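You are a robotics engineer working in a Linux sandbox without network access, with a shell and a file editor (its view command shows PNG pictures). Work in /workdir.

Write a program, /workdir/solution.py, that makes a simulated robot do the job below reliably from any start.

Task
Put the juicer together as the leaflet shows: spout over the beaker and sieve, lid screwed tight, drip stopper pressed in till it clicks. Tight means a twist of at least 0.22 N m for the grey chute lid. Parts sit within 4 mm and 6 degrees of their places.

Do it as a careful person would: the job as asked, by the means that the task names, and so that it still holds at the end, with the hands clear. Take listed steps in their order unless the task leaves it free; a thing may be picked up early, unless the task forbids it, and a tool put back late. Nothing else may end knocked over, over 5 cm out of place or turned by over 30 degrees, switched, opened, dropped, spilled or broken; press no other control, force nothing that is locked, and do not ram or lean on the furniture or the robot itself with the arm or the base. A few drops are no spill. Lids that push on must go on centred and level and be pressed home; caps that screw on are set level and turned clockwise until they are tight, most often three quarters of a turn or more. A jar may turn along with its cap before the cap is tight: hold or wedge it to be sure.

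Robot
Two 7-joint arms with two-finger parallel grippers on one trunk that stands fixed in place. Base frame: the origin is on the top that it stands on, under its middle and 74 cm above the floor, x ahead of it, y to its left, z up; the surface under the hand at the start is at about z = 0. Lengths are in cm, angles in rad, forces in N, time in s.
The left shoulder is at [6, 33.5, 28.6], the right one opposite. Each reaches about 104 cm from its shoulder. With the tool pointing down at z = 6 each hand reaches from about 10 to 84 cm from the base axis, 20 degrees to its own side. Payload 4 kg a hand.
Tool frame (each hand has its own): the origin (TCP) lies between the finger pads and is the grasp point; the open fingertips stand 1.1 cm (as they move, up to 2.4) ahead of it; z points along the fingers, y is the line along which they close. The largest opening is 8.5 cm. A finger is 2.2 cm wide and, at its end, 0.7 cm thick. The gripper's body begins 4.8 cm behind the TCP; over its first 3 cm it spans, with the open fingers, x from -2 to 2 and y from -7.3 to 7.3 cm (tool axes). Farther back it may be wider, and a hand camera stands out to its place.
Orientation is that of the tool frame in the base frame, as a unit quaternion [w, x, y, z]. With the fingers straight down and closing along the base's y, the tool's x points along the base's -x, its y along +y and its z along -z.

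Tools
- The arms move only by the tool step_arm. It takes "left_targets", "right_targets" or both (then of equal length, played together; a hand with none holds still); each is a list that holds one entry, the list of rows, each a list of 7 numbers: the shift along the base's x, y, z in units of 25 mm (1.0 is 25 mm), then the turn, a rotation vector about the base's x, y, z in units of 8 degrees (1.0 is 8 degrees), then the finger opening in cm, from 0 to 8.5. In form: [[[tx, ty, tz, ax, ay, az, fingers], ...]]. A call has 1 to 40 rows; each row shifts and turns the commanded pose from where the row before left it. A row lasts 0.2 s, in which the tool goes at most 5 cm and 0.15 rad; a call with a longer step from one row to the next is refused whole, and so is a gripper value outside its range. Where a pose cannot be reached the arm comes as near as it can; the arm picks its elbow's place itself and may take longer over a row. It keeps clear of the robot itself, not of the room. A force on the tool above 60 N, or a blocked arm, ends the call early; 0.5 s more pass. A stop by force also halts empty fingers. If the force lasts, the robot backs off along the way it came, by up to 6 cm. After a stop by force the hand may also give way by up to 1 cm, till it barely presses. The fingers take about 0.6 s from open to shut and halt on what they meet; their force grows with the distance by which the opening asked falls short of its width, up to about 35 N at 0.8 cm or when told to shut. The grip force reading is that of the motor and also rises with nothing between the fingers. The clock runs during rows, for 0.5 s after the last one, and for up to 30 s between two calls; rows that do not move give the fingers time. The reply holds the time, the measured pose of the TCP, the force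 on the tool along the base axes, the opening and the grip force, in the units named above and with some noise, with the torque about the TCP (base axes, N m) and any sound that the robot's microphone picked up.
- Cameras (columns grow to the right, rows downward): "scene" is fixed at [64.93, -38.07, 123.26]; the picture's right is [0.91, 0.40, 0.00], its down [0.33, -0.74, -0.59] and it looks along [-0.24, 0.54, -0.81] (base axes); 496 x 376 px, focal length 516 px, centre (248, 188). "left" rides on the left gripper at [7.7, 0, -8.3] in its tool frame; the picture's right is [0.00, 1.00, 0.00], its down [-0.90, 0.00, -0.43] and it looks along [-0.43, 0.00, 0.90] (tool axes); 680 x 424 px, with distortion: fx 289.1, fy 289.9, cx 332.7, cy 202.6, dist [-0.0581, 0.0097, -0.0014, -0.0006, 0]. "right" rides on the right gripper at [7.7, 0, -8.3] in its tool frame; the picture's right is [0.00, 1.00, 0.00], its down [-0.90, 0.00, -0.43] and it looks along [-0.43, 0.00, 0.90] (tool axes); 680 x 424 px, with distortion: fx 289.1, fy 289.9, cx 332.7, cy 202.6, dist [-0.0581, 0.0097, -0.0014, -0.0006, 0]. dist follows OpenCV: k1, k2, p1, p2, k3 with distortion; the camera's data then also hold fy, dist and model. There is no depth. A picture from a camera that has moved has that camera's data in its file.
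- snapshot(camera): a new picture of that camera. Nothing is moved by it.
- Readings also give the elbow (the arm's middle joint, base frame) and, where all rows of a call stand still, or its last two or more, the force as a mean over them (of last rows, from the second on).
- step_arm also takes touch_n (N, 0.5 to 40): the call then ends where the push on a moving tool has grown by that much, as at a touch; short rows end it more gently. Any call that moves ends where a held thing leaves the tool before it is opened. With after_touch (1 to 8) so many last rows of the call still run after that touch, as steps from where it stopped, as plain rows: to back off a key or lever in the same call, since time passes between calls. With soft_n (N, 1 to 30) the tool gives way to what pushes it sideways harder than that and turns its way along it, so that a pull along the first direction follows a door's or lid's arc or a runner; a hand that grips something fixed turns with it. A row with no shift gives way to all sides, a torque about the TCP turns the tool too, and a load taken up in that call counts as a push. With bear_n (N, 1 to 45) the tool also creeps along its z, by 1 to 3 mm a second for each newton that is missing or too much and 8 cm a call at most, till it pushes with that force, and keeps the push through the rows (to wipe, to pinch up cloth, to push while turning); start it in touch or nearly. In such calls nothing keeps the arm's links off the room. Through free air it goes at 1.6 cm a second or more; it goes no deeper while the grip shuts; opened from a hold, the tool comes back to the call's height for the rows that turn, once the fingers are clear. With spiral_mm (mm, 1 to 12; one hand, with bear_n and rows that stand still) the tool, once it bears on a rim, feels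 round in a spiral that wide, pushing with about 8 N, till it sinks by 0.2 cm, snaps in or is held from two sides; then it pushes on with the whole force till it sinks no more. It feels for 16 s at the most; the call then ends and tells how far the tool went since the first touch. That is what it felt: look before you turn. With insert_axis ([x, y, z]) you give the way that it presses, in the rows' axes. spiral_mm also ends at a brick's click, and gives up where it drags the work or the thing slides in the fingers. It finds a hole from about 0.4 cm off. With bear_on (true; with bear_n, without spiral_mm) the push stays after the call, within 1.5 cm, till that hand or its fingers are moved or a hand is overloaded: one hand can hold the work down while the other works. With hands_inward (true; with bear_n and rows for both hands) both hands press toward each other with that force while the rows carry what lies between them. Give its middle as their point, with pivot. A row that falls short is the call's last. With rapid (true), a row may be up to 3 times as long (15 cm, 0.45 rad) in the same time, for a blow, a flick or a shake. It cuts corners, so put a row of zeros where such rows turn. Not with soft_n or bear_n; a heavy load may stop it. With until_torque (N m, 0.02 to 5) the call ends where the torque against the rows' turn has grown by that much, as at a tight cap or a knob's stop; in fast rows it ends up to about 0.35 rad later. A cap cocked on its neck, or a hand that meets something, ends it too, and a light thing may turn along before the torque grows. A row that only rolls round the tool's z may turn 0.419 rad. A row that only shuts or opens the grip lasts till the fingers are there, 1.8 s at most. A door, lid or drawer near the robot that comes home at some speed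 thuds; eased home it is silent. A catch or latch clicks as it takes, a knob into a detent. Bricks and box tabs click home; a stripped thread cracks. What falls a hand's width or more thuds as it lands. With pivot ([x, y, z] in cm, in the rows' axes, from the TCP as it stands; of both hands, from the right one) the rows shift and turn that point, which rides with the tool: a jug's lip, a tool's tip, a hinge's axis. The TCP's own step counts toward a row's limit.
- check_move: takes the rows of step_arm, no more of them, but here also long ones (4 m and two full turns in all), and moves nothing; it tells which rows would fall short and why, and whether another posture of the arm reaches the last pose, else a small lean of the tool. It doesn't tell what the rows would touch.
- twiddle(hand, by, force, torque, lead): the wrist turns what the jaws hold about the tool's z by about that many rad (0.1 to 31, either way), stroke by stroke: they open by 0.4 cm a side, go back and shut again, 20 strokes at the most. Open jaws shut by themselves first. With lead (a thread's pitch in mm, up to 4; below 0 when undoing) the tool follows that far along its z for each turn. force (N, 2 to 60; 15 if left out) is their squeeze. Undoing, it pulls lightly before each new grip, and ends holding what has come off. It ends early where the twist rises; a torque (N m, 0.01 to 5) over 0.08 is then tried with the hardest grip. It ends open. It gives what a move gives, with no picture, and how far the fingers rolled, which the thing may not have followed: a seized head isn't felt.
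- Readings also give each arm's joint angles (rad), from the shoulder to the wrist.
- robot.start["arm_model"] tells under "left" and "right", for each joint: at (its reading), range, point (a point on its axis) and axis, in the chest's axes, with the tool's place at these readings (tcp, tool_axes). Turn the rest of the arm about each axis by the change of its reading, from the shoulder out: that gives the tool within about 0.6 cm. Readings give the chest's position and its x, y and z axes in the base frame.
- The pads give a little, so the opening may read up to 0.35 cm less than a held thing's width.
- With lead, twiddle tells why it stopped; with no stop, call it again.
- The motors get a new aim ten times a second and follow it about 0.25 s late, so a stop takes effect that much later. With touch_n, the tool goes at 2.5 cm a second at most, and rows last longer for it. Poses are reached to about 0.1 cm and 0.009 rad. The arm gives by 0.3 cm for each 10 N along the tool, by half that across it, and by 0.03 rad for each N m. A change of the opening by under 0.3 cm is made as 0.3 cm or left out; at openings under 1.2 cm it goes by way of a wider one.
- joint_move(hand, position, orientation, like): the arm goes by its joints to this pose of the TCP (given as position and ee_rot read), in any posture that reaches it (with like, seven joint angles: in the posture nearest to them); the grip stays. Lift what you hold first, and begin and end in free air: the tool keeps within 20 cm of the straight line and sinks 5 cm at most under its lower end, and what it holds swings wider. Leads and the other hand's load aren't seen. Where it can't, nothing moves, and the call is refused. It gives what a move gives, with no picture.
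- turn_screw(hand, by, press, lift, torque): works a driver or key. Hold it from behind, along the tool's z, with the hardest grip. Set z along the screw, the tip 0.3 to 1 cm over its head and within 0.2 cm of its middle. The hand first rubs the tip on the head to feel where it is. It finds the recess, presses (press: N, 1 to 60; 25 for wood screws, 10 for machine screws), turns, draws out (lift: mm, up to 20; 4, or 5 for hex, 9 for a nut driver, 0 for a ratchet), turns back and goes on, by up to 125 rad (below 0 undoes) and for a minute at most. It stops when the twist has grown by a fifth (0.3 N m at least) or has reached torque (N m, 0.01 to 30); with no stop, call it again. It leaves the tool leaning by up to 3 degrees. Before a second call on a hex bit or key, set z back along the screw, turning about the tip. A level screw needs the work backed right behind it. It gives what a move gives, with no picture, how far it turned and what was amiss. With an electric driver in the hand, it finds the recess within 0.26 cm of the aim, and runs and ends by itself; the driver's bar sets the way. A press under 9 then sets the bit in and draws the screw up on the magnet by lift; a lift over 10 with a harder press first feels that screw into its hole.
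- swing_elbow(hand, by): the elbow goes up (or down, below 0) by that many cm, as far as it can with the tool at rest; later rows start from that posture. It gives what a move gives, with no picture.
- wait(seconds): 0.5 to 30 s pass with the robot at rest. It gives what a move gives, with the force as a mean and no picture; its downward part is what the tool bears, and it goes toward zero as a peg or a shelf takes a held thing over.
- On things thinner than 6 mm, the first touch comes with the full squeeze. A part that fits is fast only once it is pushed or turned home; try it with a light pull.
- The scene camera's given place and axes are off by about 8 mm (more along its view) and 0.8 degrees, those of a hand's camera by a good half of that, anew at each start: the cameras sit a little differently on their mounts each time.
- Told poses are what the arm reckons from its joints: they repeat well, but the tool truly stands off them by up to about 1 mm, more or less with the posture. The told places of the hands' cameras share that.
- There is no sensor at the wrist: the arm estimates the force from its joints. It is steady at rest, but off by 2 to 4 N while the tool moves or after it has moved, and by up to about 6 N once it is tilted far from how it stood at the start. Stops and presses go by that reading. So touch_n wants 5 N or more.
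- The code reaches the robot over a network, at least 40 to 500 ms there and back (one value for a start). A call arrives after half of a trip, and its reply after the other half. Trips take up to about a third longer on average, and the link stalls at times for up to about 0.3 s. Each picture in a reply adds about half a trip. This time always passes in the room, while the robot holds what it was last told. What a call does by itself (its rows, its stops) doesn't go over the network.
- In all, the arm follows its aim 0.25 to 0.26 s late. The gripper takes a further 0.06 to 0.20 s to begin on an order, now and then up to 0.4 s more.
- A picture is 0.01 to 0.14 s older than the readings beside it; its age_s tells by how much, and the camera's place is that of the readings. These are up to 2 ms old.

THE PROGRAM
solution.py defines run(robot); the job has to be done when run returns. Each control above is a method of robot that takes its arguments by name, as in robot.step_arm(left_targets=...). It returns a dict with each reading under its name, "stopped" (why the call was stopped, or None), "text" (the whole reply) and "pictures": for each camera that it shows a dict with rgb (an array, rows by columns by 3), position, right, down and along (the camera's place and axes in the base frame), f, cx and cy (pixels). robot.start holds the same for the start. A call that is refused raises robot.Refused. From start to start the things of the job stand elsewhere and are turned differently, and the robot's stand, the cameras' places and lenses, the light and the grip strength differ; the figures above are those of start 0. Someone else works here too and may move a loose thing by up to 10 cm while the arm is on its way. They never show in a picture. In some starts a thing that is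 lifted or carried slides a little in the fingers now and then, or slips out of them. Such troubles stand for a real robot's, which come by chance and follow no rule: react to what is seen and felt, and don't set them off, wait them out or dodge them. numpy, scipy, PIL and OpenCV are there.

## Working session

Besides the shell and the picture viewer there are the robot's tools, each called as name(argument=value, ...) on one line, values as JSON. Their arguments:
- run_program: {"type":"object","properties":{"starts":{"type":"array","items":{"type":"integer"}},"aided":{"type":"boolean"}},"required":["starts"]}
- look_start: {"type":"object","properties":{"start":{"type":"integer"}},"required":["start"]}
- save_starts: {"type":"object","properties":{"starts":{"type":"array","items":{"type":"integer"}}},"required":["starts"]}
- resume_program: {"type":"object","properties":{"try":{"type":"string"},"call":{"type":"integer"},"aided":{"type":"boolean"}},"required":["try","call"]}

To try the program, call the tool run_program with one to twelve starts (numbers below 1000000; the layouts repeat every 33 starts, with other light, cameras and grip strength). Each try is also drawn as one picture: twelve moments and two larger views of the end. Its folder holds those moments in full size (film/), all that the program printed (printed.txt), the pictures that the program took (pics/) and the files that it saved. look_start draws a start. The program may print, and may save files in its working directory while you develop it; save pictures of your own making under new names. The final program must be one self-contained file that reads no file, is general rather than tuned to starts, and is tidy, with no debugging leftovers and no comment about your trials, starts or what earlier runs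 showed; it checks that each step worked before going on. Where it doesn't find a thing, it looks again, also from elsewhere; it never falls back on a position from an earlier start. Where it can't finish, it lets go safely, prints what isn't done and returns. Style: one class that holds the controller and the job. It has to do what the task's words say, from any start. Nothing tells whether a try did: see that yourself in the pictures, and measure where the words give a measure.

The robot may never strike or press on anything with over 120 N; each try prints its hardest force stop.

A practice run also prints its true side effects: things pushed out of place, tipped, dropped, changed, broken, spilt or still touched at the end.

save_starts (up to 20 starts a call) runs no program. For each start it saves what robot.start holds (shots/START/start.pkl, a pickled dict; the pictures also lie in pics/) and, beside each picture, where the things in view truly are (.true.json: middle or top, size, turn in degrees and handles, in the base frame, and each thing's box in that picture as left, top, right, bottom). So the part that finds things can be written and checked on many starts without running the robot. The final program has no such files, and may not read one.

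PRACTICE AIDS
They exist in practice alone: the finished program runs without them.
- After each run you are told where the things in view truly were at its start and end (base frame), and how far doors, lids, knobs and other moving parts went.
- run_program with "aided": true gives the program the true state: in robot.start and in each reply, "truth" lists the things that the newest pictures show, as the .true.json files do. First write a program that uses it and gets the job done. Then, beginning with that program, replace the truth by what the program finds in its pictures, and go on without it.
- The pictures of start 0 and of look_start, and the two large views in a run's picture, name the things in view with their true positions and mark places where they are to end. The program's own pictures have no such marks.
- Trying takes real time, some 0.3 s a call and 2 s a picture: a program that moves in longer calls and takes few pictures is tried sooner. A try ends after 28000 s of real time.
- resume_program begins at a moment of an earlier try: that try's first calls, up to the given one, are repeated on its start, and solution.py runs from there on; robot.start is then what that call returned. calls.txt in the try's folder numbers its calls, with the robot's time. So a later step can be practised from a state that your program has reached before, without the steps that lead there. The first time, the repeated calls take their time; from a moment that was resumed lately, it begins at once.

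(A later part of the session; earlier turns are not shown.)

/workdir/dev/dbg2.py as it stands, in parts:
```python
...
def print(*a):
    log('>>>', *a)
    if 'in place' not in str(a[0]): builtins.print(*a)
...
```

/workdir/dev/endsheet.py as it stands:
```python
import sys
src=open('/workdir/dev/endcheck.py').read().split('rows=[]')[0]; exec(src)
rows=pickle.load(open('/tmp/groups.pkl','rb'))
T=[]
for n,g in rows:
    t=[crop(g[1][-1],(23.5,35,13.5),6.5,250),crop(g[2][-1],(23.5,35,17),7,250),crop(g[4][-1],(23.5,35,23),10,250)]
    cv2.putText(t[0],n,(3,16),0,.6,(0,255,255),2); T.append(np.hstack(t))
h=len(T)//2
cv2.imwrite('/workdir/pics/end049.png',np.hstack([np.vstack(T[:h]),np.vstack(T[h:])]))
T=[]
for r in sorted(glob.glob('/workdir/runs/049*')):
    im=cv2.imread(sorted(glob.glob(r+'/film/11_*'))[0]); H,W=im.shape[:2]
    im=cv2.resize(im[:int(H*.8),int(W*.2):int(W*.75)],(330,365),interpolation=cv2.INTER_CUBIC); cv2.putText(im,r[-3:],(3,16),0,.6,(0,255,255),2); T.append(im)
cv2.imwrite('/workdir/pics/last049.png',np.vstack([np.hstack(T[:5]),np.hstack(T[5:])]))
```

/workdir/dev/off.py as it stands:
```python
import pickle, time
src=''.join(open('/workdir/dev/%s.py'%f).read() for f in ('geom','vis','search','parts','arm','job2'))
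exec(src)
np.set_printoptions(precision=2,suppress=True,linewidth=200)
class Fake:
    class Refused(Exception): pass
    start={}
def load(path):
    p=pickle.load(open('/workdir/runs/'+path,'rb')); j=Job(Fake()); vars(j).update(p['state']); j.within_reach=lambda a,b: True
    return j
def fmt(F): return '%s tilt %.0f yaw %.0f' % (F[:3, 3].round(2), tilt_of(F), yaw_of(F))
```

View /workdir/pics/end049.png

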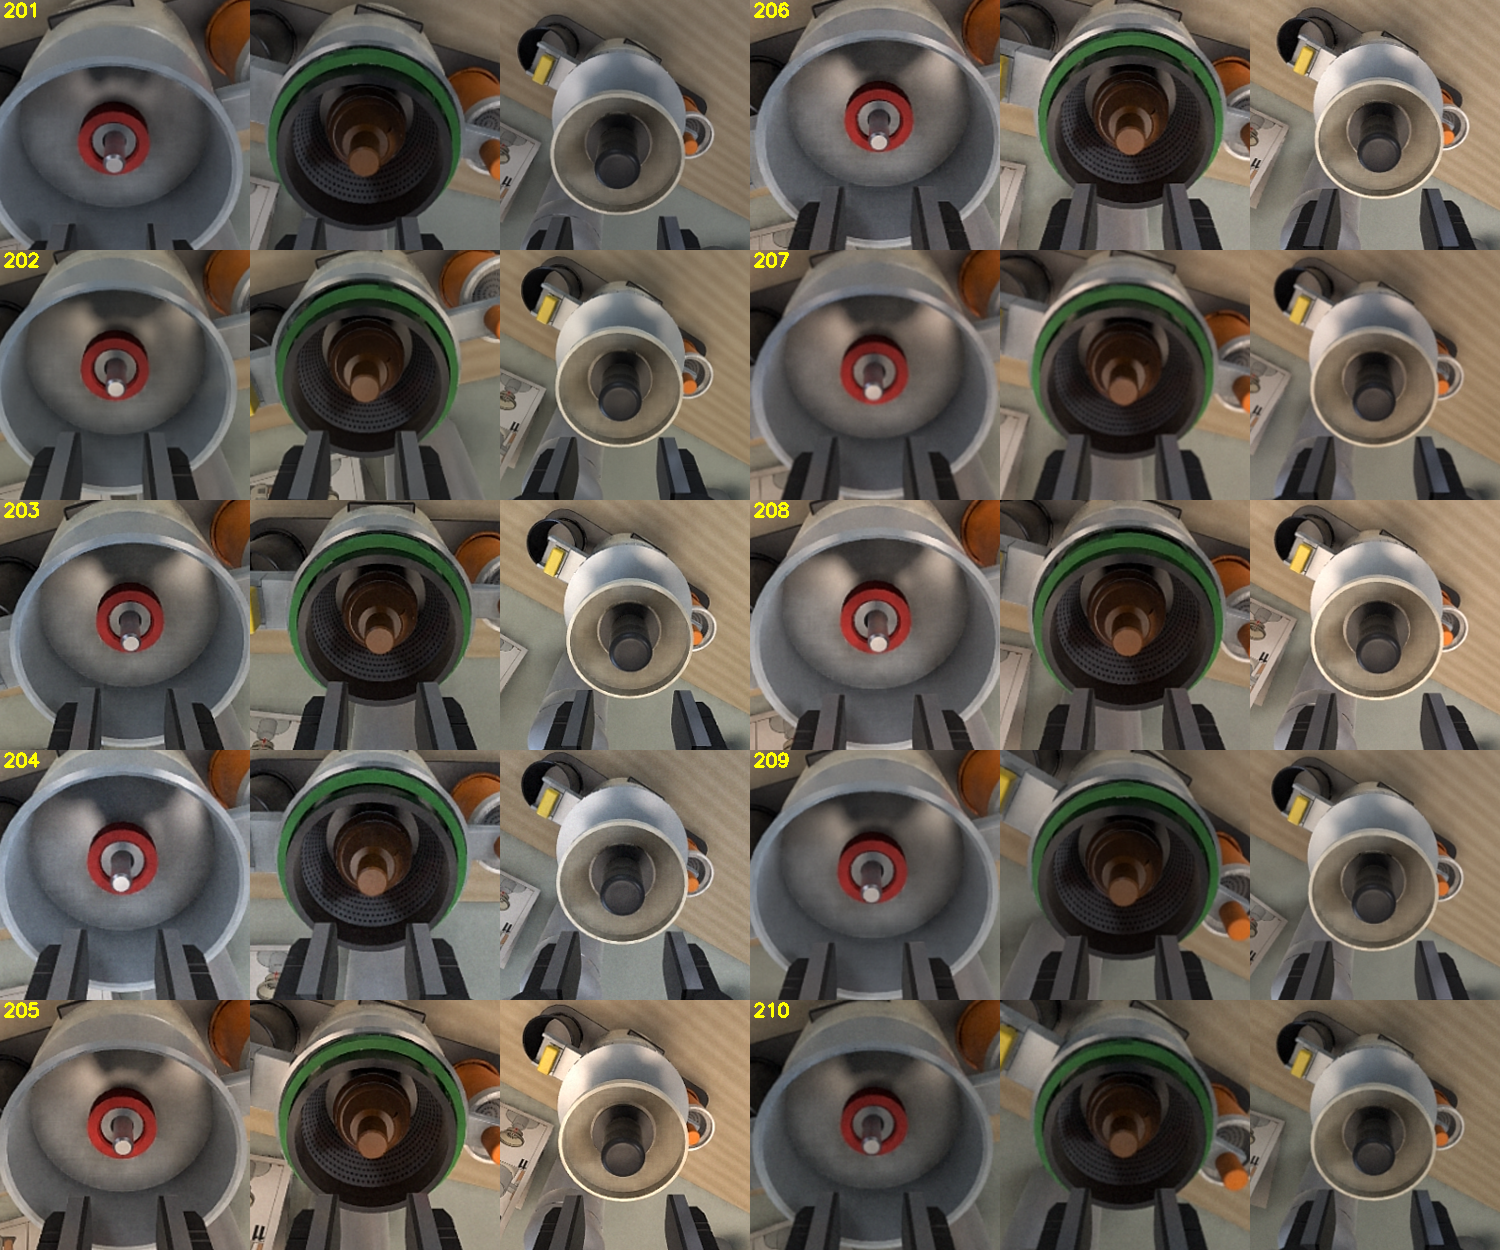

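View /workdir/pics/last049.png

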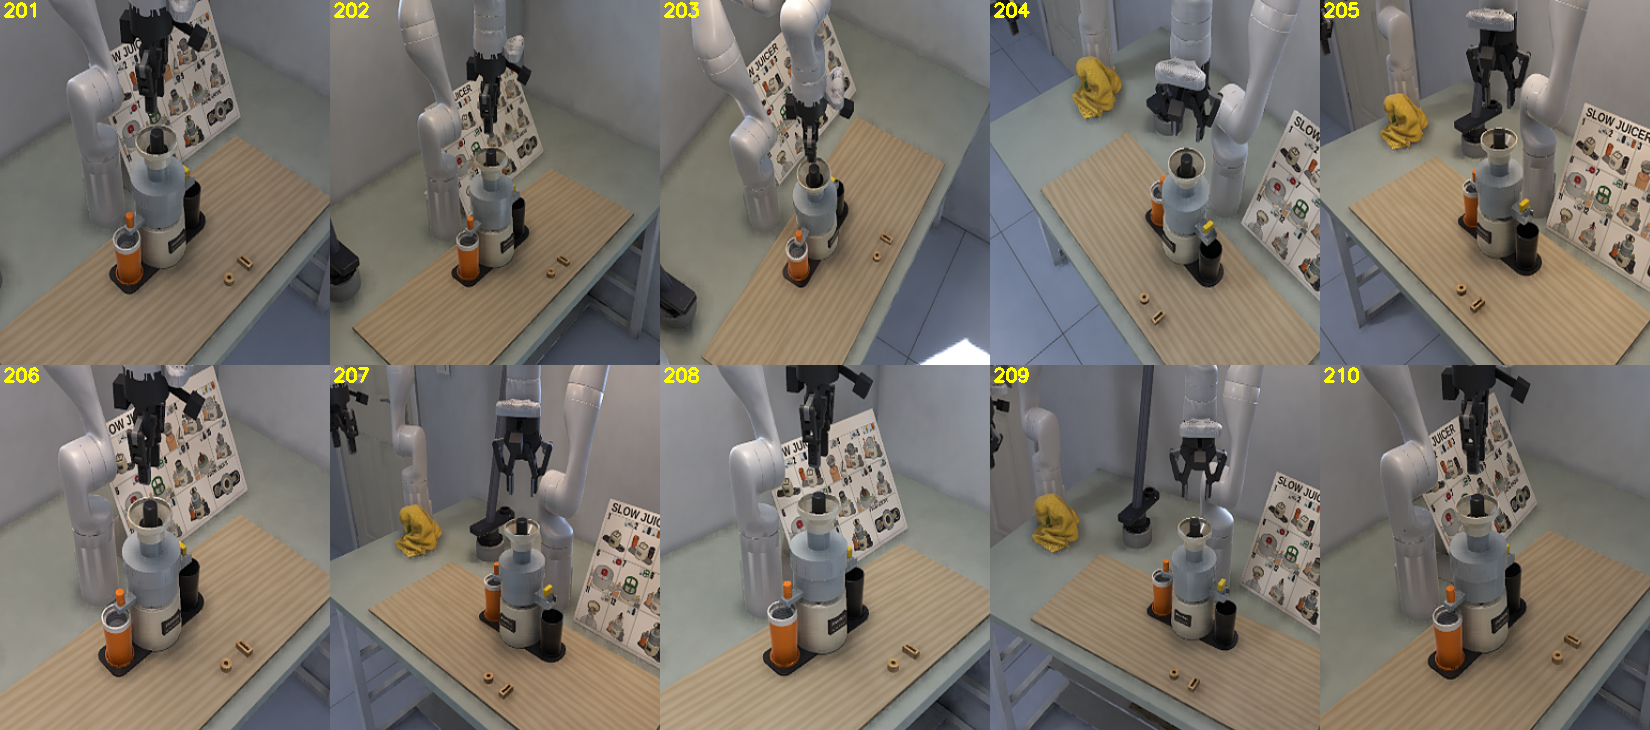

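run_program(starts=[211,212,213,214,215,216,217,218,219,220,221,222])

```text
start 211: the program ran to its end; ended at 461 s after 248 calls; force stops 0; side effects: none; picture: runs/050_start211/film.png
truly, at the start (base frame, cm): orange beaker middle [41.0, 17.5, 5.1], turned 90.0 degrees; black pulp cup middle [41.7, 51.7, 5.1], turned 90.0 degrees; white sieve middle [41.0, 26.5, 2.4], turned 90.0 degrees; grey juicing bowl middle [20.0, 6.6, 3.9], turned 90.0 degrees; red seal middle [41.0, 33.5, 1.6], turned 90.0 degrees; green wiper ring middle [33.0, 70.5, 3.9], turned 90.0 degrees; strainer basket middle [32.5, 0.5, 4.4], turned 90.0 degrees; brown auger middle [32.5, 10.5, 3.8], turned 90.0 degrees; cream hopper middle [33.9, 58.3, 3.0], turned 90.0 degrees; black pusher middle [21.5, 69.5, 5.3], turned 90.0 degrees; yellow pulp gate middle [41.0, 45.3, 2.7], turned 90.0 degrees; grey chute lid middle [20.7, 57.8, 4.9], turned 90.0 degrees; orange drip stopper middle [41.0, 39.5, 2.4], turned 90.0 degrees; juicer base middle [23.5, 35.0, 8.2], turned 90.0 degrees; juicer board middle [29.5, 35.0, 1.1], turned 90.0 degrees
truly, at the end (base frame, cm): orange beaker middle [23.6, 25.1, 5.7], turned 45.0 degrees; black pulp cup middle [23.6, 45.0, 5.7], turned 105.0 degrees; white sieve middle [23.7, 25.1, 9.6], turned -16.0 degrees; grey juicing bowl middle [23.5, 35.1, 13.9], turned 91.0 degrees; cream hopper middle [23.7, 35.1, 25.0], turned 46.0 degrees; black pusher middle [23.6, 35.1, 24.3], turned 45.0 degrees; yellow pulp gate middle [23.4, 43.2, 14.3], turned 91.0 degrees; grey chute lid middle [23.5, 35.0, 20.1], turned 46.0 degrees; orange drip stopper middle [23.7, 26.4, 14.6], turned -9.0 degrees; juicer base middle [23.6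, 35.0, 8.2], turned 90.0 degrees; juicer board middle [29.5, 35.0, 1.1], turned 90.0 degrees
base: in place
cup: in place
beaker: in place
sieve: in place
bowl: in place
gate: in place
stopper: in place
seal: in place
wiper: in place
basket: in place
auger: in place
lid: in place
hopper: in place
pusher: in place
The juicer is put together.

start 212: the program ran to its end; ended at 472 s after 234 calls; force stops 0; side effects: none; picture: runs/050_start212/film.png
truly, at the start (base frame, cm): orange beaker middle [41.0, 17.5, 5.1], turned 90.0 degrees; black pulp cup middle [41.7, 51.7, 5.1], turned 90.0 degrees; white sieve middle [41.0, 26.5, 2.4], turned 90.0 degrees; grey juicing bowl middle [20.0, 6.6, 3.9], turned 90.0 degrees; red seal middle [41.0, 33.5, 1.6], turned 90.0 degrees; green wiper ring middle [33.0, 70.5, 3.9], turned 90.0 degrees; strainer basket middle [32.5, 0.5, 4.4], turned 90.0 degrees; brown auger middle [32.5, 10.5, 3.8], turned 90.0 degrees; cream hopper middle [33.9, 58.3, 3.0], turned 90.0 degrees; black pusher middle [21.5, 69.5, 5.3], turned 90.0 degrees; yellow pulp gate middle [41.0, 45.3, 2.7], turned 90.0 degrees; grey chute lid middle [20.7, 57.8, 4.9], turned 90.0 degrees; orange drip stopper middle [41.0, 39.5, 2.4], turned 90.0 degrees; juicer base middle [23.5, 35.0, 8.2], turned 90.0 degrees; juicer board middle [29.5, 35.0, 1.1], turned 90.0 degrees
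truly, at the end (base frame, cm): orange beaker middle [23.6, 25.2, 5.7], turned 45.0 degrees; black pulp cup middle [23.5, 44.9, 5.7], turned 105.0 degrees; white sieve middle [23.6, 25.2, 9.6], turned -16.0 degrees; grey juicing bowl middle [23.5, 35.1, 13.9], turned 91.0 degrees; cream hopper middle [23.6, 35.0, 25.0], turned 45.0 degrees; black pusher middle [23.6, 35.0, 24.3], turned 45.0 degrees; yellow pulp gate middle [23.3, 43.3, 14.3], turned 91.0 degrees; grey chute lid middle [23.5, 35.0, 20.1], turned 46.0 degrees; orange drip stopper middle [23.7, 26.4, 14.6], turned 1.0 degrees; juicer base middle [23.5, 35.0, 8.2], turned 90.0 degrees; juicer board middle [29.5, 35.0, 1.1], turned 90.0 degrees
base: in place
cup: in place
beaker: in place
sieve: in place
bowl: in place
gate: in place
stopper: in place
seal: in place
wiper: in place
basket: in place
auger: in place
lid: in place
hopper: in place
pusher: in place
The juicer is put together.

start 213: the program ran to its end; ended at 456 s after 248 calls; force stops 0; side effects: none; picture: runs/050_start213/film.png
truly, at the start (base frame, cm): orange beaker middle [41.0, 17.5, 5.1], turned 90.0 degrees; black pulp cup middle [41.7, 51.7, 5.1], turned 90.0 degrees; white sieve middle [41.0, 26.5, 2.4], turned 90.0 degrees; grey juicing bowl middle [20.0, 6.6, 3.9], turned 90.0 degrees; red seal middle [41.0, 33.5, 1.6], turned 90.0 degrees; green wiper ring middle [33.0, 70.5, 3.9], turned 90.0 degrees; strainer basket middle [32.5, 0.5, 4.4], turned 90.0 degrees; brown auger middle [32.5, 10.5, 3.8], turned 90.0 degrees; cream hopper middle [33.9, 58.3, 3.0], turned 90.0 degrees; black pusher middle [21.5, 69.5, 5.3], turned 90.0 degrees; yellow pulp gate middle [41.0, 45.3, 2.7],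 turned 90.0 degrees; grey chute lid middle [20.7, 57.8, 4.9], turned 90.0 degrees; orange drip stopper middle [41.0, 39.5, 2.4], turned 90.0 degrees; juicer base middle [23.5, 35.0, 8.2], turned 90.0 degrees; juicer board middle [29.5, 35.0, 1.1], turned 90.0 degrees
truly, at the end (base frame, cm): orange beaker middle [23.6, 25.1, 5.7], turned 46.0 degrees; black pulp cup middle [23.5, 45.0, 5.7], turned 105.0 degrees; white sieve middle [23.5, 25.2, 9.6], turned -15.0 degrees; grey juicing bowl middle [23.5, 35.1, 13.9], turned 91.0 degrees; cream hopper middle [23.6, 35.0, 25.0], turned 46.0 degrees; black pusher middle [23.6, 35.1, 24.3], turned 45.0 degrees; yellow pulp gate middle [23.3, 43.3, 14.3], turned 92.0 degrees; grey chute lid middle [23.6, 35.0, 20.1], turned 47.0 degrees; orange drip stopper middle [23.8, 26.4, 14.6], turned -21.0 degrees; juicer base middle [23.5, 35.0, 8.2], turned 90.0 degrees; juicer board middle [29.5, 35.0, 1.1], turned 90.0 degrees
base: in place
cup: in place
beaker: in place
sieve: in place
bowl: in place
gate: in place
stopper: in place
seal: in place
wiper: in place
basket: in place
auger: in place
lid: in place
hopper: in place
pusher: in place
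The juicer is put together.

start 214: the program ran to its end; ended at 486 s after 255 calls; force stops 0; side effects: none; picture: runs/050_start214/film.png
truly, at the start (base frame, cm): orange beaker middle [41.0, 17.5, 5.1], turned 90.0 degrees; black pulp cup middle [41.7, 51.7, 5.1], turned 90.0 degrees; white sieve middle [41.0, 26.5, 2.4], turned 90.0 degrees; grey juicing bowl middle [20.0, 6.6, 3.9], turned 90.0 degrees; red seal middle [41.0, 33.5, 1.6], turned 90.0 degrees; green wiper ring middle [33.0, 70.5, 3.9], turned 90.0 degrees; strainer basket middle [32.5, 0.5, 4.4], turned 90.0 degrees; brown auger middle [32.5, 10.5, 3.8], turned 90.0 degrees; cream hopper middle [33.9, 58.3, 3.0], turned 90.0 degrees; black pusher middle [21.5, 69.5, 5.3], turned 90.0 degrees; yellow pulp gate middle [41.0, 45.3, 2.7], turned 90.0 degrees; grey chute lid middle [20.7, 57.8, 4.9], turned 90.0 degrees; orange drip stopper middle [41.0, 39.5, 2.4], turned 90.0 degrees; juicer base middle [23.5, 35.0, 8.2], turned 90.0 degrees; juicer board middle [29.5, 35.0, 1.1], turned 90.0 degrees
truly, at the end (base frame, cm): orange beaker middle [23.6, 25.0, 5.7], turned 45.0 degrees; black pulp cup middle [23.5, 44.9, 5.7], turned 97.0 degrees; white sieve middle [23.6, 25.1, 9.6], turned -16.0 degrees; grey juicing bowl middle [23.6, 35.1, 13.9], turned 91.0 degrees; cream hopper middle [23.6, 35.0, 25.0], turned 45.0 degrees; black pusher middle [23.7, 35.0, 24.3], turned 46.0 degrees; yellow pulp gate middle [23.4, 43.2, 14.3], turned 91.0 degrees; grey chute lid middle [23.6, 35.0, 20.1], turned 46.0 degrees; orange drip stopper middle [23.7, 26.4, 14.6], turned -7.0 degrees; juicer base middle [23.5, 35.0, 8.2], turned 90.0 degrees; juicer board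 middle [29.5, 35.0, 1.1], turned 90.0 degrees
base: in place
cup: it is no longer where it was
cup: in place
beaker: in place
sieve: in place
bowl: in place
gate: in place
stopper: in place
seal: in place
wiper: in place
basket: in place
auger: in place
lid: in place
hopper: in place
pusher: in place
The juicer is put together.

start 215: the program ran to its end; ended at 578 s after 250 calls; force stops 0; side effects: none; picture: runs/050_start215/film.png
truly, at the start (base frame, cm): orange beaker middle [41.0, 17.5, 5.1], turned 90.0 degrees; black pulp cup middle [41.7, 51.7, 5.1], turned 90.0 degrees; white sieve middle [41.0, 26.5, 2.4], turned 90.0 degrees; grey juicing bowl middle [20.0, 6.6, 3.9], turned 90.0 degrees; red seal middle [41.0, 33.5, 1.6], turned 90.0 degrees; green wiper ring middle [33.0, 70.5, 3.9], turned 90.0 degrees; strainer basket middle [32.5, 0.5, 4.4], turned 90.0 degrees; brown auger middle [32.5, 10.5, 3.8], turned 90.0 degrees; cream hopper middle [33.9, 58.3, 3.0], turned 90.0 degrees; black pusher middle [21.5, 69.5, 5.3], turned 90.0 degrees; yellow pulp gate middle [41.0, 45.3, 2.7], turned 90.0 degrees; grey chute lid middle [20.7, 57.8, 4.9], turned 90.0 degrees; orange drip stopper middle [41.0, 39.5, 2.4], turned 90.0 degrees; juicer leaflet middle [-1.8, 62.6, 13.3], turned 95.0 degrees; juicer base middle [23.5, 35.0, 8.2], turned 90.0 degrees
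truly, at the end (base frame, cm): orange beaker middle [23.5, 25.1, 5.7], turned 45.0 degrees; black pulp cup middle [23.5, 44.9, 5.7], turned 105.0 degrees; white sieve middle [23.6, 25.2, 9.6], turned -15.0 degrees; grey juicing bowl middle [23.5, 35.1, 13.9], turned 91.0 degrees; cream hopper middle [23.7, 35.0, 25.0], turned 45.0 degrees; black pusher middle [23.6, 35.0, 24.3], turned 45.0 degrees; yellow pulp gate middle [23.4, 43.2, 14.3], turned 91.0 degrees; grey chute lid middle [23.5, 35.0, 20.1], turned 45.0 degrees; orange drip stopper middle [23.7, 26.4, 14.6], turned 7.0 degrees; juicer base middle [23.5, 35.0, 8.2], turned 90.0 degrees; juicer board middle [29.5, 35.0, 1.1], turned 90.0 degrees
base: in place
cup: in place
beaker: in place
sieve: in place
bowl: in place
gate: in place
stopper: in place
seal: in place
wiper: in place
basket: in place
auger: in place
lid: in place
hopper: in place
pusher: in place
The juicer is put together.

start 216: the program ran to its end; ended at 593 s after 296 calls; force stops 0; side effects: none; picture: runs/050_start216/film.png
truly, at the start (base frame, cm): orange beaker middle [41.0, 17.5, 5.1], turned 90.0 degrees; black pulp cup middle [41.7, 51.7, 5.1], turned 90.0 degrees; white sieve middle [41.0, 26.5, 2.4], turned 90.0 degrees; grey juicing bowl middle [20.0, 6.6, 3.9], turned 90.0 degrees; red seal middle [41.0, 33.5, 1.6], turned 90.0 degrees; green wiper ring middle [33.0, 70.5, 3.9], turned 90.0 degrees; strainer basket middle [32.5, 0.5, 4.4], turned 90.0 degrees; brown auger middle [32.5, 10.5, 3.8], turned 90.0 degrees; cream hopper middle [33.9, 58.3, 3.0], turned 90.0 degrees; black pusher middle [21.5, 69.5, 5.3], turned 90.0 degrees; yellow pulp gate middle [41.0, 45.3, 2.7],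 turned 90.0 degrees; grey chute lid middle [20.7, 57.8, 4.9], turned 90.0 degrees; orange drip stopper middle [41.0, 39.5, 2.4], turned 90.0 degrees; juicer base middle [23.5, 35.0, 8.2], turned 90.0 degrees; juicer board middle [29.5, 35.0, 1.1], turned 90.0 degrees
truly, at the end (base frame, cm): orange beaker middle [23.6, 25.1, 5.7], turned 45.0 degrees; black pulp cup middle [23.5, 44.9, 5.7], turned 105.0 degrees; white sieve middle [23.6, 25.1, 9.6], turned -15.0 degrees; grey juicing bowl middle [23.6, 35.1, 13.9], turned 91.0 degrees; cream hopper middle [23.6, 35.0, 25.0], turned 39.0 degrees; black pusher middle [23.7, 35.1, 24.3], turned 45.0 degrees; yellow pulp gate middle [23.3, 43.3, 14.3], turned 92.0 degrees; grey chute lid middle [23.6, 35.0, 20.1], turned 47.0 degrees; orange drip stopper middle [23.8, 26.4, 14.6], turned -9.0 degrees; juicer base middle [23.6, 35.0, 8.2], turned 90.0 degrees; juicer board middle [29.5, 35.0, 1.1], turned 90.0 degrees
base: in place
cup: in place
beaker: in place
sieve: in place
bowl: it slipped out of the fingers
bowl: in place
gate: in place
stopper: in place
seal: it slipped out of the fingers
seal: in place
wiper: in place
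basket: in place
auger: in place
lid: in place
hopper: in place
pusher: in place
The juicer is put together.

start 217: the program ran to its end; ended at 474 s after 249 calls; force stops 0; side effects: none; picture: runs/050_start217/film.png
truly, at the start (base frame, cm): orange beaker middle [41.0, 17.5, 5.1], turned 90.0 degrees; black pulp cup middle [41.7, 51.7, 5.1], turned 90.0 degrees; white sieve middle [41.0, 26.5, 2.4], turned 90.0 degrees; grey juicing bowl middle [20.0, 6.6, 3.9], turned 90.0 degrees; red seal middle [41.0, 33.5, 1.6], turned 90.0 degrees; green wiper ring middle [33.0, 70.5, 3.9], turned 90.0 degrees; strainer basket middle [32.5, 0.5, 4.4], turned 90.0 degrees; brown auger middle [32.5, 10.5, 3.8], turned 90.0 degrees; cream hopper middle [33.9, 58.3, 3.0], turned 90.0 degrees; black pusher middle [21.5, 69.5, 5.3], turned 90.0 degrees; yellow pulp gate middle [41.0, 45.3, 2.7], turned 90.0 degrees; grey chute lid middle [20.7, 57.8, 4.9], turned 90.0 degrees; orange drip stopper middle [41.0, 39.5, 2.4], turned 90.0 degrees; juicer base middle [23.5, 35.0, 8.2], turned 90.0 degrees; juicer board middle [29.5, 35.0, 1.1], turned 90.0 degrees
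truly, at the end (base frame, cm): orange beaker middle [23.5, 25.0, 5.7], turned 46.0 degrees; black pulp cup middle [23.6, 44.9, 5.7], turned 105.0 degrees; white sieve middle [23.6, 25.0, 9.6], turned -14.0 degrees; grey juicing bowl middle [23.6, 35.1, 13.9], turned 91.0 degrees; cream hopper middle [23.6, 34.9, 25.0], turned 45.0 degrees; black pusher middle [23.7, 35.0, 24.3], turned 44.0 degrees; yellow pulp gate middle [23.4, 43.2, 14.3], turned 92.0 degrees; grey chute lid middle [23.6, 35.0, 20.1], turned 46.0 degrees; orange drip stopper middle [23.7, 26.4, 14.6], turned 0.0 degrees; juicer base middle [23.5, 35.0, 8.2], turned 90.0 degrees; juicer board middle [29.5, 35.0, 1.1], turned 90.0 degrees
base: in place
cup: in place
beaker: in place
sieve: in place
bowl: in place
gate: in place
stopper: in place
seal: in place
wiper: in place
basket: in place
auger: in place
lid: in place
hopper: in place
pusher: in place
The juicer is put together.

start 218: the program ran to its end; ended at 493 s after 259 calls; force stops 0; side effects: none; picture: runs/050_start218/film.png
truly, at the start (base frame, cm): orange beaker middle [41.0, 17.5, 5.1], turned 90.0 degrees; black pulp cup middle [41.7, 51.7, 5.1], turned 90.0 degrees; white sieve middle [41.0, 26.5, 2.4], turned 90.0 degrees; grey juicing bowl middle [20.0, 6.6, 3.9], turned 90.0 degrees; red seal middle [41.0, 33.5, 1.6], turned 90.0 degrees; green wiper ring middle [33.0, 70.5, 3.9], turned 90.0 degrees; strainer basket middle [32.5, 0.5, 4.4], turned 90.0 degrees; brown auger middle [32.5, 10.5, 3.8], turned 90.0 degrees; cream hopper middle [33.9, 58.3, 3.0], turned 90.0 degrees; black pusher middle [21.5, 69.5, 5.3], turned 90.0 degrees; yellow pulp gate middle [41.0, 45.3, 2.7],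 turned 90.0 degrees; grey chute lid middle [20.7, 57.8, 4.9], turned 90.0 degrees; orange drip stopper middle [41.0, 39.5, 2.4], turned 90.0 degrees; juicer base middle [23.5, 35.0, 8.2], turned 90.0 degrees; juicer board middle [29.5, 35.0, 1.1], turned 90.0 degrees
truly, at the end (base frame, cm): orange beaker middle [23.5, 25.0, 5.7], turned 45.0 degrees; black pulp cup middle [23.6, 45.0, 5.7], turned 105.0 degrees; white sieve middle [23.5, 25.1, 9.6], turned -15.0 degrees; grey juicing bowl middle [23.5, 35.1, 13.9], turned 92.0 degrees; cream hopper middle [23.6, 35.0, 25.0], turned 45.0 degrees; black pusher middle [23.6, 35.0, 24.3], turned 45.0 degrees; yellow pulp gate middle [23.3, 43.2, 14.3], turned 92.0 degrees; grey chute lid middle [23.5, 35.0, 20.1], turned 48.0 degrees; orange drip stopper middle [23.8, 26.4, 14.6], turned 1.0 degrees; juicer base middle [23.5, 35.0, 8.2], turned 90.0 degrees; juicer board middle [29.5, 35.0, 1.1], turned 90.0 degrees
base: in place
cup: in place
beaker: in place
sieve: in place
bowl: in place
gate: in place
stopper: in place
seal: it is no longer where it was
seal: in place
wiper: in place
basket: in place
auger: in place
lid: in place
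hopper: in place
pusher: in place
The juicer is put together.

start 219: the program ran to its end; ended at 820 s after 388 calls; force stops 0; side effects: none; picture: runs/050_start219/film.png
truly, at the start (base frame, cm): orange beaker middle [41.0, 17.5, 5.1], turned 90.0 degrees; black pulp cup middle [41.7, 51.7, 5.1], turned 90.0 degrees; white sieve middle [41.0, 26.5, 2.4], turned 90.0 degrees; grey juicing bowl middle [20.0, 6.6, 3.9], turned 90.0 degrees; red seal middle [41.0, 33.5, 1.6], turned 90.0 degrees; green wiper ring middle [33.0, 70.5, 3.9], turned 90.0 degrees; strainer basket middle [32.5, 0.5, 4.4], turned 90.0 degrees; brown auger middle [32.5, 10.5, 3.8], turned 90.0 degrees; cream hopper middle [33.9, 58.3, 3.0], turned 90.0 degrees; black pusher middle [21.5, 69.5, 5.3], turned 90.0 degrees; yellow pulp gate middle [41.0, 45.3, 2.7], turned 90.0 degrees; grey chute lid middle [20.7, 57.8, 4.9], turned 90.0 degrees; orange drip stopper middle [41.0, 39.5, 2.4], turned 90.0 degrees; juicer base middle [23.5, 35.0, 8.2], turned 90.0 degrees; juicer board middle [29.5, 35.0, 1.1], turned 90.0 degrees
truly, at the end (base frame, cm): orange beaker middle [23.6, 25.1, 5.7], turned 45.0 degrees; black pulp cup middle [23.5, 44.8, 5.7], turned 105.0 degrees; white sieve middle [23.6, 25.1, 9.6], turned -15.0 degrees; grey juicing bowl middle [23.6, 35.0, 13.9], turned 90.0 degrees; cream hopper middle [23.6, 34.9, 25.0], turned 46.0 degrees; black pusher middle [23.6, 35.0, 24.3], turned 179.0 degrees; yellow pulp gate middle [23.6, 43.1, 14.3], turned 90.0 degrees; grey chute lid middle [23.6, 34.9, 20.1], turned 45.0 degrees; orange drip stopper middle [23.7, 26.3, 14.6], turned -11.0 degrees; juicer base middle [23.6, 35.0, 8.2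], turned 90.0 degrees; juicer board middle [29.5, 35.0, 1.1], turned 90.0 degrees
base: in place
cup: in place
beaker: in place
sieve: in place
bowl: in place
gate: in place
stopper: it slipped out of the fingers
stopper: in place
seal: in place
wiper: in place
basket: in place
auger: in place
lid: in place
hopper: in place
pusher: it slipped out of the fingers
pusher: it does not go in
pusher: it slipped out of the fingers
pusher: in place
The juicer is put together.

start 220: the program ran to its end; ended at 498 s after 249 calls; force stops 0; side effects: none; picture: runs/050_start220/film.png
truly, at the start (base frame, cm): orange beaker middle [41.0, 17.5, 5.1], turned 90.0 degrees; black pulp cup middle [41.7, 51.7, 5.1], turned 90.0 degrees; white sieve middle [41.0, 26.5, 2.4], turned 90.0 degrees; grey juicing bowl middle [20.0, 6.6, 3.9], turned 90.0 degrees; red seal middle [41.0, 33.5, 1.6], turned 90.0 degrees; green wiper ring middle [33.0, 70.5, 3.9], turned 90.0 degrees; strainer basket middle [32.5, 0.5, 4.4], turned 90.0 degrees; brown auger middle [32.5, 10.5, 3.8], turned 90.0 degrees; cream hopper middle [33.9, 58.3, 3.0], turned 90.0 degrees; black pusher middle [21.5, 69.5, 5.3], turned 90.0 degrees; yellow pulp gate middle [41.0, 45.3, 2.7], turned 90.0 degrees; grey chute lid middle [20.7, 57.8, 4.9], turned 90.0 degrees; orange drip stopper middle [41.0, 39.5, 2.4], turned 90.0 degrees; juicer base middle [23.5, 35.0, 8.2], turned 90.0 degrees; juicer board middle [29.5, 35.0, 1.1], turned 90.0 degrees
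truly, at the end (base frame, cm): orange beaker middle [23.6, 25.0, 5.7], turned 46.0 degrees; black pulp cup middle [23.6, 44.8, 5.7], turned 105.0 degrees; white sieve middle [23.6, 25.1, 9.6], turned -15.0 degrees; grey juicing bowl middle [23.6, 35.1, 13.9], turned 91.0 degrees; cream hopper middle [23.6, 35.1, 25.0], turned 45.0 degrees; black pusher middle [23.7, 35.1, 24.3], turned 45.0 degrees; yellow pulp gate middle [23.3, 43.3, 14.3], turned 91.0 degrees; grey chute lid middle [23.6, 35.0, 20.1], turned 47.0 degrees; orange drip stopper middle [23.8, 26.4, 14.6], turned -18.0 degrees; juicer base middle [23.5, 35.0, 8.2], turned 90.0 degrees; juicer board middle [29.5, 35.0, 1.1], turned 90.0 degrees
base: in place
cup: in place
beaker: in place
sieve: in place
bowl: in place
gate: in place
stopper: in place
seal: in place
wiper: in place
basket: in place
auger: in place
lid: in place
hopper: in place
pusher: in place
The juicer is put together.

start 221: the program ran to its end; ended at 474 s after 248 calls; force stops 0; side effects: none; picture: runs/050_start221/film.png
truly, at the start (base frame, cm): orange beaker middle [41.0, 17.5, 5.1], turned 90.0 degrees; black pulp cup middle [41.7, 51.7, 5.1], turned 90.0 degrees; white sieve middle [41.0, 26.5, 2.4], turned 90.0 degrees; grey juicing bowl middle [20.0, 6.6, 3.9], turned 90.0 degrees; red seal middle [41.0, 33.5, 1.6], turned 90.0 degrees; green wiper ring middle [33.0, 70.5, 3.9], turned 90.0 degrees; strainer basket middle [32.5, 0.5, 4.4], turned 90.0 degrees; brown auger middle [32.5, 10.5, 3.8], turned 90.0 degrees; cream hopper middle [33.9, 58.3, 3.0], turned 90.0 degrees; black pusher middle [21.5, 69.5, 5.3], turned 90.0 degrees; yellow pulp gate middle [41.0, 45.3, 2.7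], turned 90.0 degrees; grey chute lid middle [20.7, 57.8, 4.9], turned 90.0 degrees; orange drip stopper middle [41.0, 39.5, 2.4], turned 90.0 degrees; juicer base middle [23.5, 35.0, 8.2], turned 90.0 degrees; juicer board middle [29.5, 35.0, 1.1], turned 90.0 degrees
truly, at the end (base frame, cm): orange beaker middle [23.5, 25.1, 5.7], turned 47.0 degrees; black pulp cup middle [23.5, 45.0, 5.7], turned 105.0 degrees; white sieve middle [23.6, 25.1, 9.6], turned -15.0 degrees; grey juicing bowl middle [23.5, 35.1, 13.9], turned 91.0 degrees; cream hopper middle [23.6, 35.1, 25.0], turned 45.0 degrees; black pusher middle [23.6, 35.1, 24.3], turned 45.0 degrees; yellow pulp gate middle [23.3, 43.2, 14.3], turned 92.0 degrees; grey chute lid middle [23.5, 35.0, 20.1], turned 47.0 degrees; orange drip stopper middle [23.8, 26.4, 14.6], turned -20.0 degrees; juicer base middle [23.5, 35.0, 8.2], turned 90.0 degrees; juicer board middle [29.5, 35.0, 1.1], turned 90.0 degrees
base: in place
cup: in place
beaker: in place
sieve: in place
bowl: in place
gate: in place
stopper: in place
seal: in place
wiper: in place
basket: in place
auger: in place
lid: in place
hopper: in place
pusher: in place
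The juicer is put together.

start 222: the program ran to its end; ended at 471 s after 249 calls; force stops 0; side effects: none; picture: runs/050_start222/film.png
truly, at the start (base frame, cm): orange beaker middle [41.0, 17.5, 5.1], turned 90.0 degrees; black pulp cup middle [41.7, 51.7, 5.1], turned 90.0 degrees; white sieve middle [41.0, 26.5, 2.4], turned 90.0 degrees; grey juicing bowl middle [20.0, 6.6, 3.9], turned 90.0 degrees; red seal middle [41.0, 33.5, 1.6], turned 90.0 degrees; green wiper ring middle [33.0, 70.5, 3.9], turned 90.0 degrees; strainer basket middle [32.5, 0.5, 4.4], turned 90.0 degrees; brown auger middle [32.5, 10.5, 3.8], turned 90.0 degrees; cream hopper middle [33.9, 58.3, 3.0], turned 90.0 degrees; black pusher middle [21.5, 69.5, 5.3], turned 90.0 degrees; yellow pulp gate middle [41.0, 45.3, 2.7], turned 90.0 degrees; grey chute lid middle [20.7, 57.8, 4.9], turned 90.0 degrees; orange drip stopper middle [41.0, 39.5, 2.4], turned 90.0 degrees; juicer base middle [23.5, 35.0, 8.2], turned 90.0 degrees; juicer board middle [29.5, 35.0, 1.1], turned 90.0 degrees
truly, at the end (base frame, cm): orange beaker middle [23.6, 25.0, 5.7], turned 46.0 degrees; black pulp cup middle [23.6, 45.0, 5.7], turned 106.0 degrees; white sieve middle [23.6, 25.0, 9.6], turned -14.0 degrees; grey juicing bowl middle [23.5, 35.1, 13.9], turned 91.0 degrees; cream hopper middle [23.6, 35.0, 25.0], turned 44.0 degrees; black pusher middle [23.6, 35.0, 24.3], turned 43.0 degrees; yellow pulp gate middle [23.3, 43.3, 14.3], turned 92.0 degrees; grey chute lid middle [23.5, 35.0, 20.1], turned 46.0 degrees; orange drip stopper middle [23.8, 26.4, 14.6], turned -7.0 degrees; juicer base middle [23.5, 35.0, 8.2], turned 90.0 degrees; juicer board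 middle [29.5, 35.0, 1.1], turned 90.0 degrees
base: in place
cup: in place
beaker: in place
sieve: in place
bowl: in place
gate: in place
stopper: in place
seal: in place
wiper: in place
basket: in place
auger: in place
lid: in place
hopper: in place
pusher: in place
The juicer is put together.
```

```bash
cd /workdir && cmp solution.py dev/final_049.py && python3 dev/endcheck.py 050
```

```text
211 [1, 5, 3, 4, 3] ['028', '176', '225', '247', '279']
212 [1, 5, 3, 4, 3] ['022', '161', '210', '233', '265']
213 [1, 5, 3, 4, 3] ['027', '175', '225', '247', '279']
214 [1, 5, 3, 4, 3] ['025', '183', '232', '254', '286']
215 [1, 5, 3, 4, 3] ['027', '179', '230', '252', '284']
216 [1, 5, 3, 4, 3] ['025', '229', '277', '299', '330']
217 [1, 5, 3, 4, 3] ['022', '176', '225', '247', '279']
218 [1, 5, 3, 4, 3] ['022', '186', '236', '258', '290']
219 [1, 5, 4, 4, 12, 5] ['022', '201', '253', '275', '372', '429']
220 [1, 5, 3, 4, 3] ['025', '176', '226', '249', '281']
221 [1, 5, 3, 4, 3] ['025', '175', '226', '248', '280']
222 [1, 5, 3, 4, 3] ['025', '176', '225', '248', '280']
```

View /workdir/runs/050_start219/film.png

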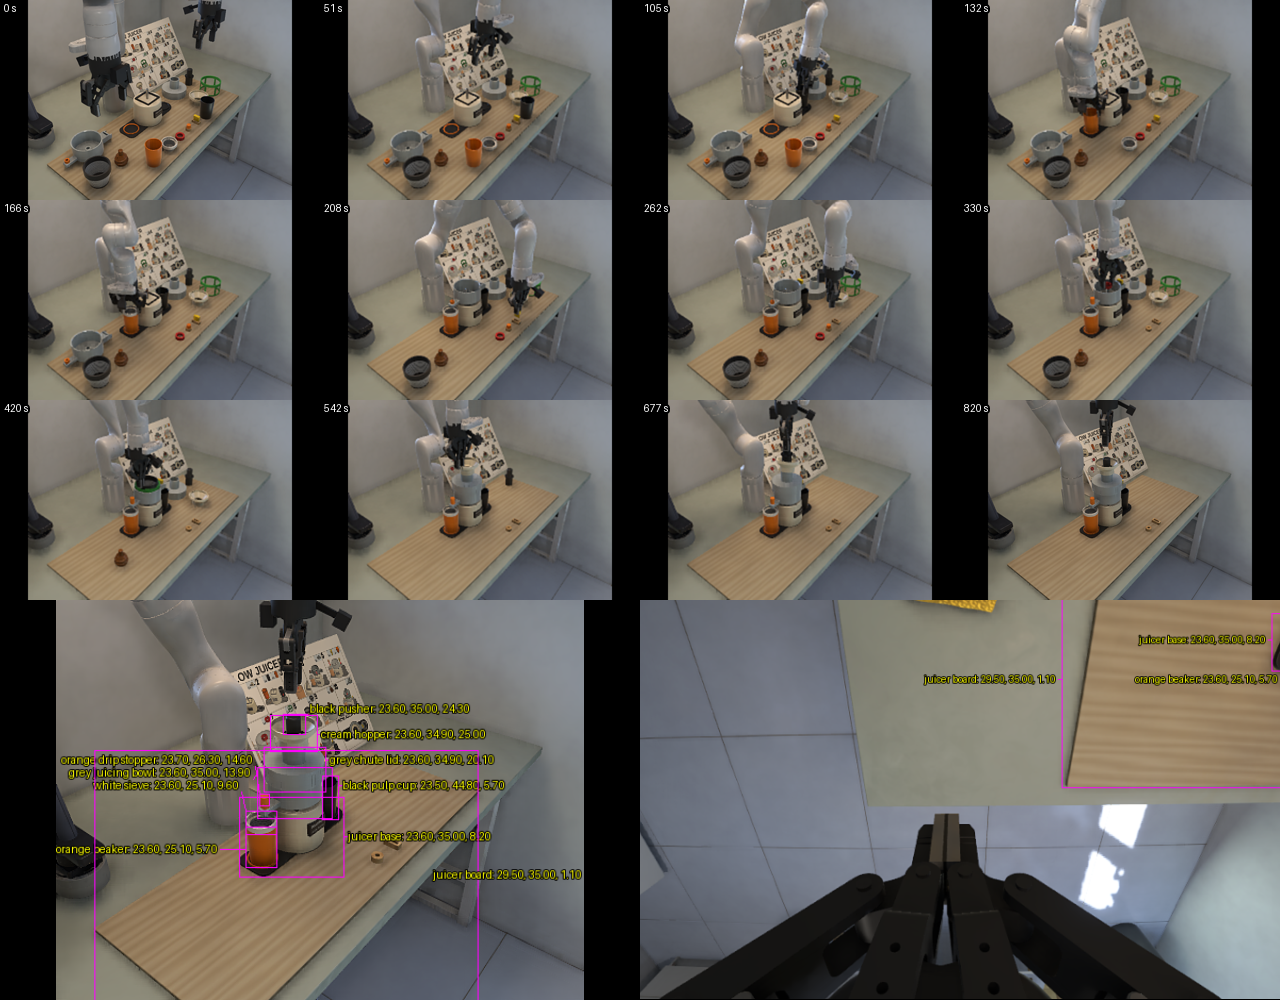

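View /workdir/runs/050_start216/film.png

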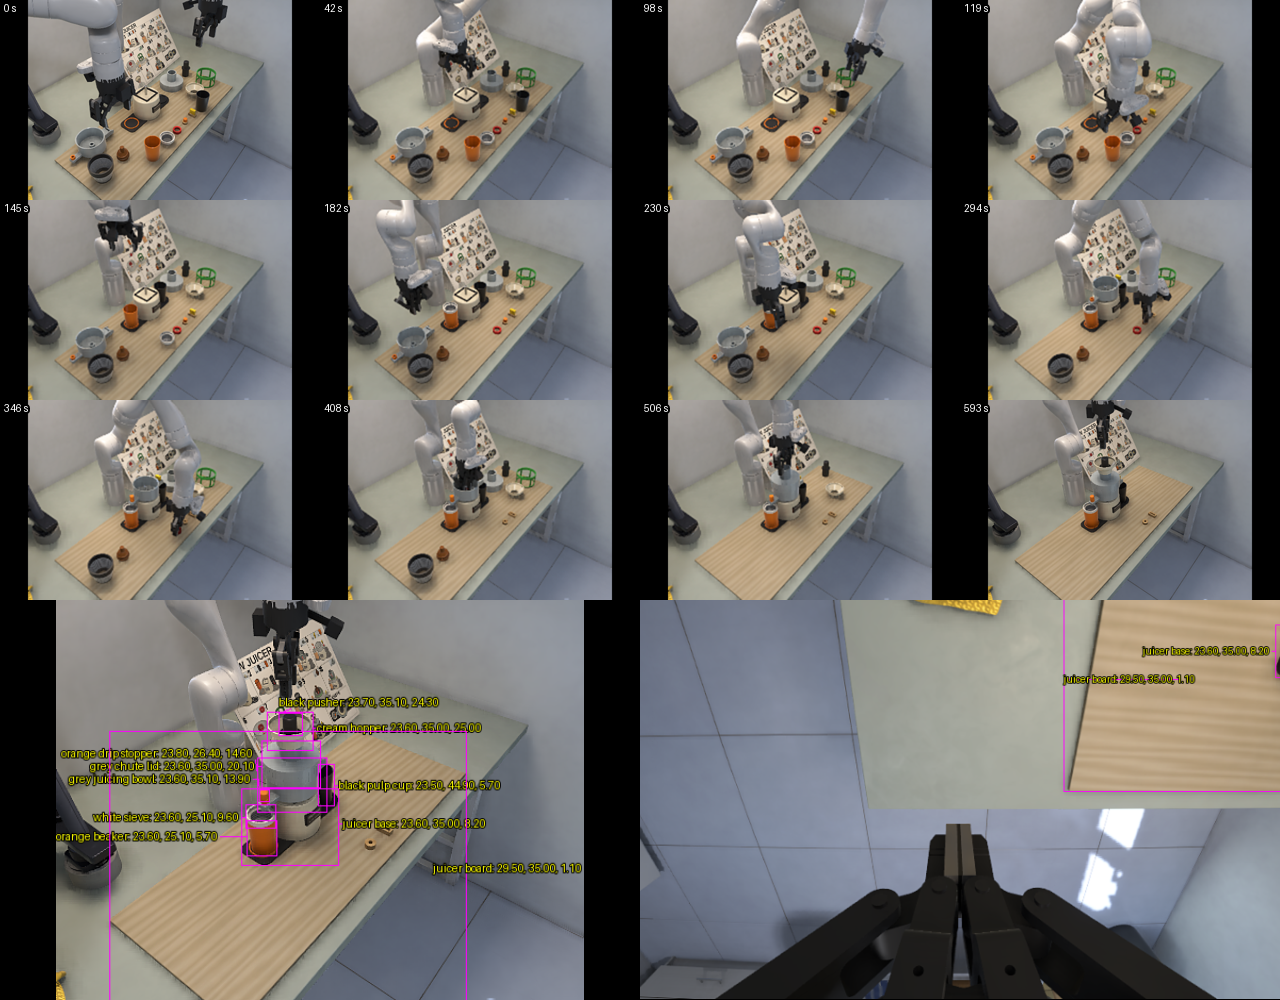

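```bash
cd /workdir && cat > dev/seq.py <<'EOF'
import sys,glob,json,cv2,numpy as np
r,a,b=sys.argv[1],int(sys.argv[2]),int(sys.argv[3]); cols=int(sys.argv[4]) if len(sys.argv)>4 else 6
T=[]
for f in sorted(glob.glob('/workdir/runs/%s/pics/*_left.png'%r)):
    n=int(f.split('/')[-1][:3])
    if a<=n<=b:
        d=json.load(open(f[:-4]+'.json')); im=cv2.resize(cv2.imread(f)[40:400,130:550],(280,240),interpolation=cv2.INTER_AREA)
        cv2.putText(im,'%d %s'%(n,np.round(d['position']).astype(int)),(3,14),0,.5,(0,255,255),1); T.append(im)
print(len(T))
while len(T)%cols: T.append(T[0]*0)
cv2.imwrite('/workdir/pics/a.png',np.vstack([np.hstack(T[i:i+cols]) for i in range(0,len(T),cols)]))
EOF
python3 dev/seq.py 050_start219 292 430 7; sed -e 's/g\[4\]\[-1\]/g[-1][-1]/; s/049/050/g; s/T\[:5\]/T[:6]/; s/T\[5:\]/T[6:]/; s/(330,365)/(280,310)/' dev/endsheet.py > dev/endsheet2.py; python3 dev/endsheet2.py; sed -n '255,400p' runs/050_start219/calls.txt | awk '{printf "%s:%s:%s  ", $1,$2,substr($4,1,4)}'
```

```text
46
255:543.8:snap  256:548.8:step  257:549.0:snap  258:550.8:step  259:551.1:snap  260:553.5:step  261:554.7:step  262:555.0:snap  263:556.5:step  264:558.0:step  265:559.2:step  266:560.8:step  267:565.5:step  268:565.8:snap  269:569.6:step  270:569.9:snap  271:573.7:step  272:574.0:snap  273:581.0:step  274:581.2:snap  275:584.6:step  276:584.9:snap  277:588.5:step  278:588.8:snap  279:599.0:chec  280:599.8:chec  281:607.6:step  282:607.9:snap  283:609.7:step  284:610.0:snap  285:612.9:step  286:614.8:step  287:615.0:snap  288:616.8:step  289:621.7:step  290:622.0:snap  291:625.9:step  292:627.3:step  293:628.9:step  294:631.6:swin  295:637.3:step  296:637.6:snap  297:639.3:step  298:639.6:snap  299:642.0:step  300:643.4:step  301:643.7:snap  302:645.2:step  303:649.7:step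  304:650.0:snap  305:652.0:step  306:661.2:step  307:661.5:snap  308:663.0:step  309:663.3:snap  310:665.3:step  311:672.8:step  312:673.1:snap  313:674.6:step  314:674.9:snap  315:676.8:step  316:681.3:step  317:681.6:snap  318:683.0:step  319:683.3:snap  320:685.2:step  321:689.7:step  322:690.0:snap  323:691.5:step  324:691.8:snap  325:693.7:step  326:701.0:step  327:701.3:snap  328:702.8:step  329:703.1:snap  330:705.1:step  331:709.6:step  332:709.9:snap  333:711.3:step  334:712.7:step  335:714.6:swin  336:718.9:step  337:719.2:snap  338:723.0:step  339:724.1:step  340:725.8:step  341:727.1:step  342:728.7:step  343:733.2:step  344:733.5:snap  345:737.3:step  346:737.6:snap  347:741.4:step  348:741.7:snap  349:749.5:step  350:749.8:snap  351:751.5:step  352:751.8:snap  353:754.2:step  354:755.9:step  355:756.2:snap  356:757.8:step  357:759.5:step  358:760.7:step  359:762.3:step  360:766.9:step  361:767.2:snap  362:771.1:step  363:771.3:snap  364:775.2:step  365:775.5:snap  366:784.0:step  367:784.2:snap  368:786.0:step  369:786.3:snap  370:788.7:step  371:790.6:step  372:790.9:snap  373:792.4:step  374:796.7:step  375:797.0:snap  376:799.0:step  377:802.5:step  378:802.8:snap  379:804.3:step  380:804.6:snap  381:807.4:step  382:813.4:step  383:813.7:snap  384:815.3:step  385:816.9:step  386:817.2:snap  387:818.6:step  388:819.6:step  
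```

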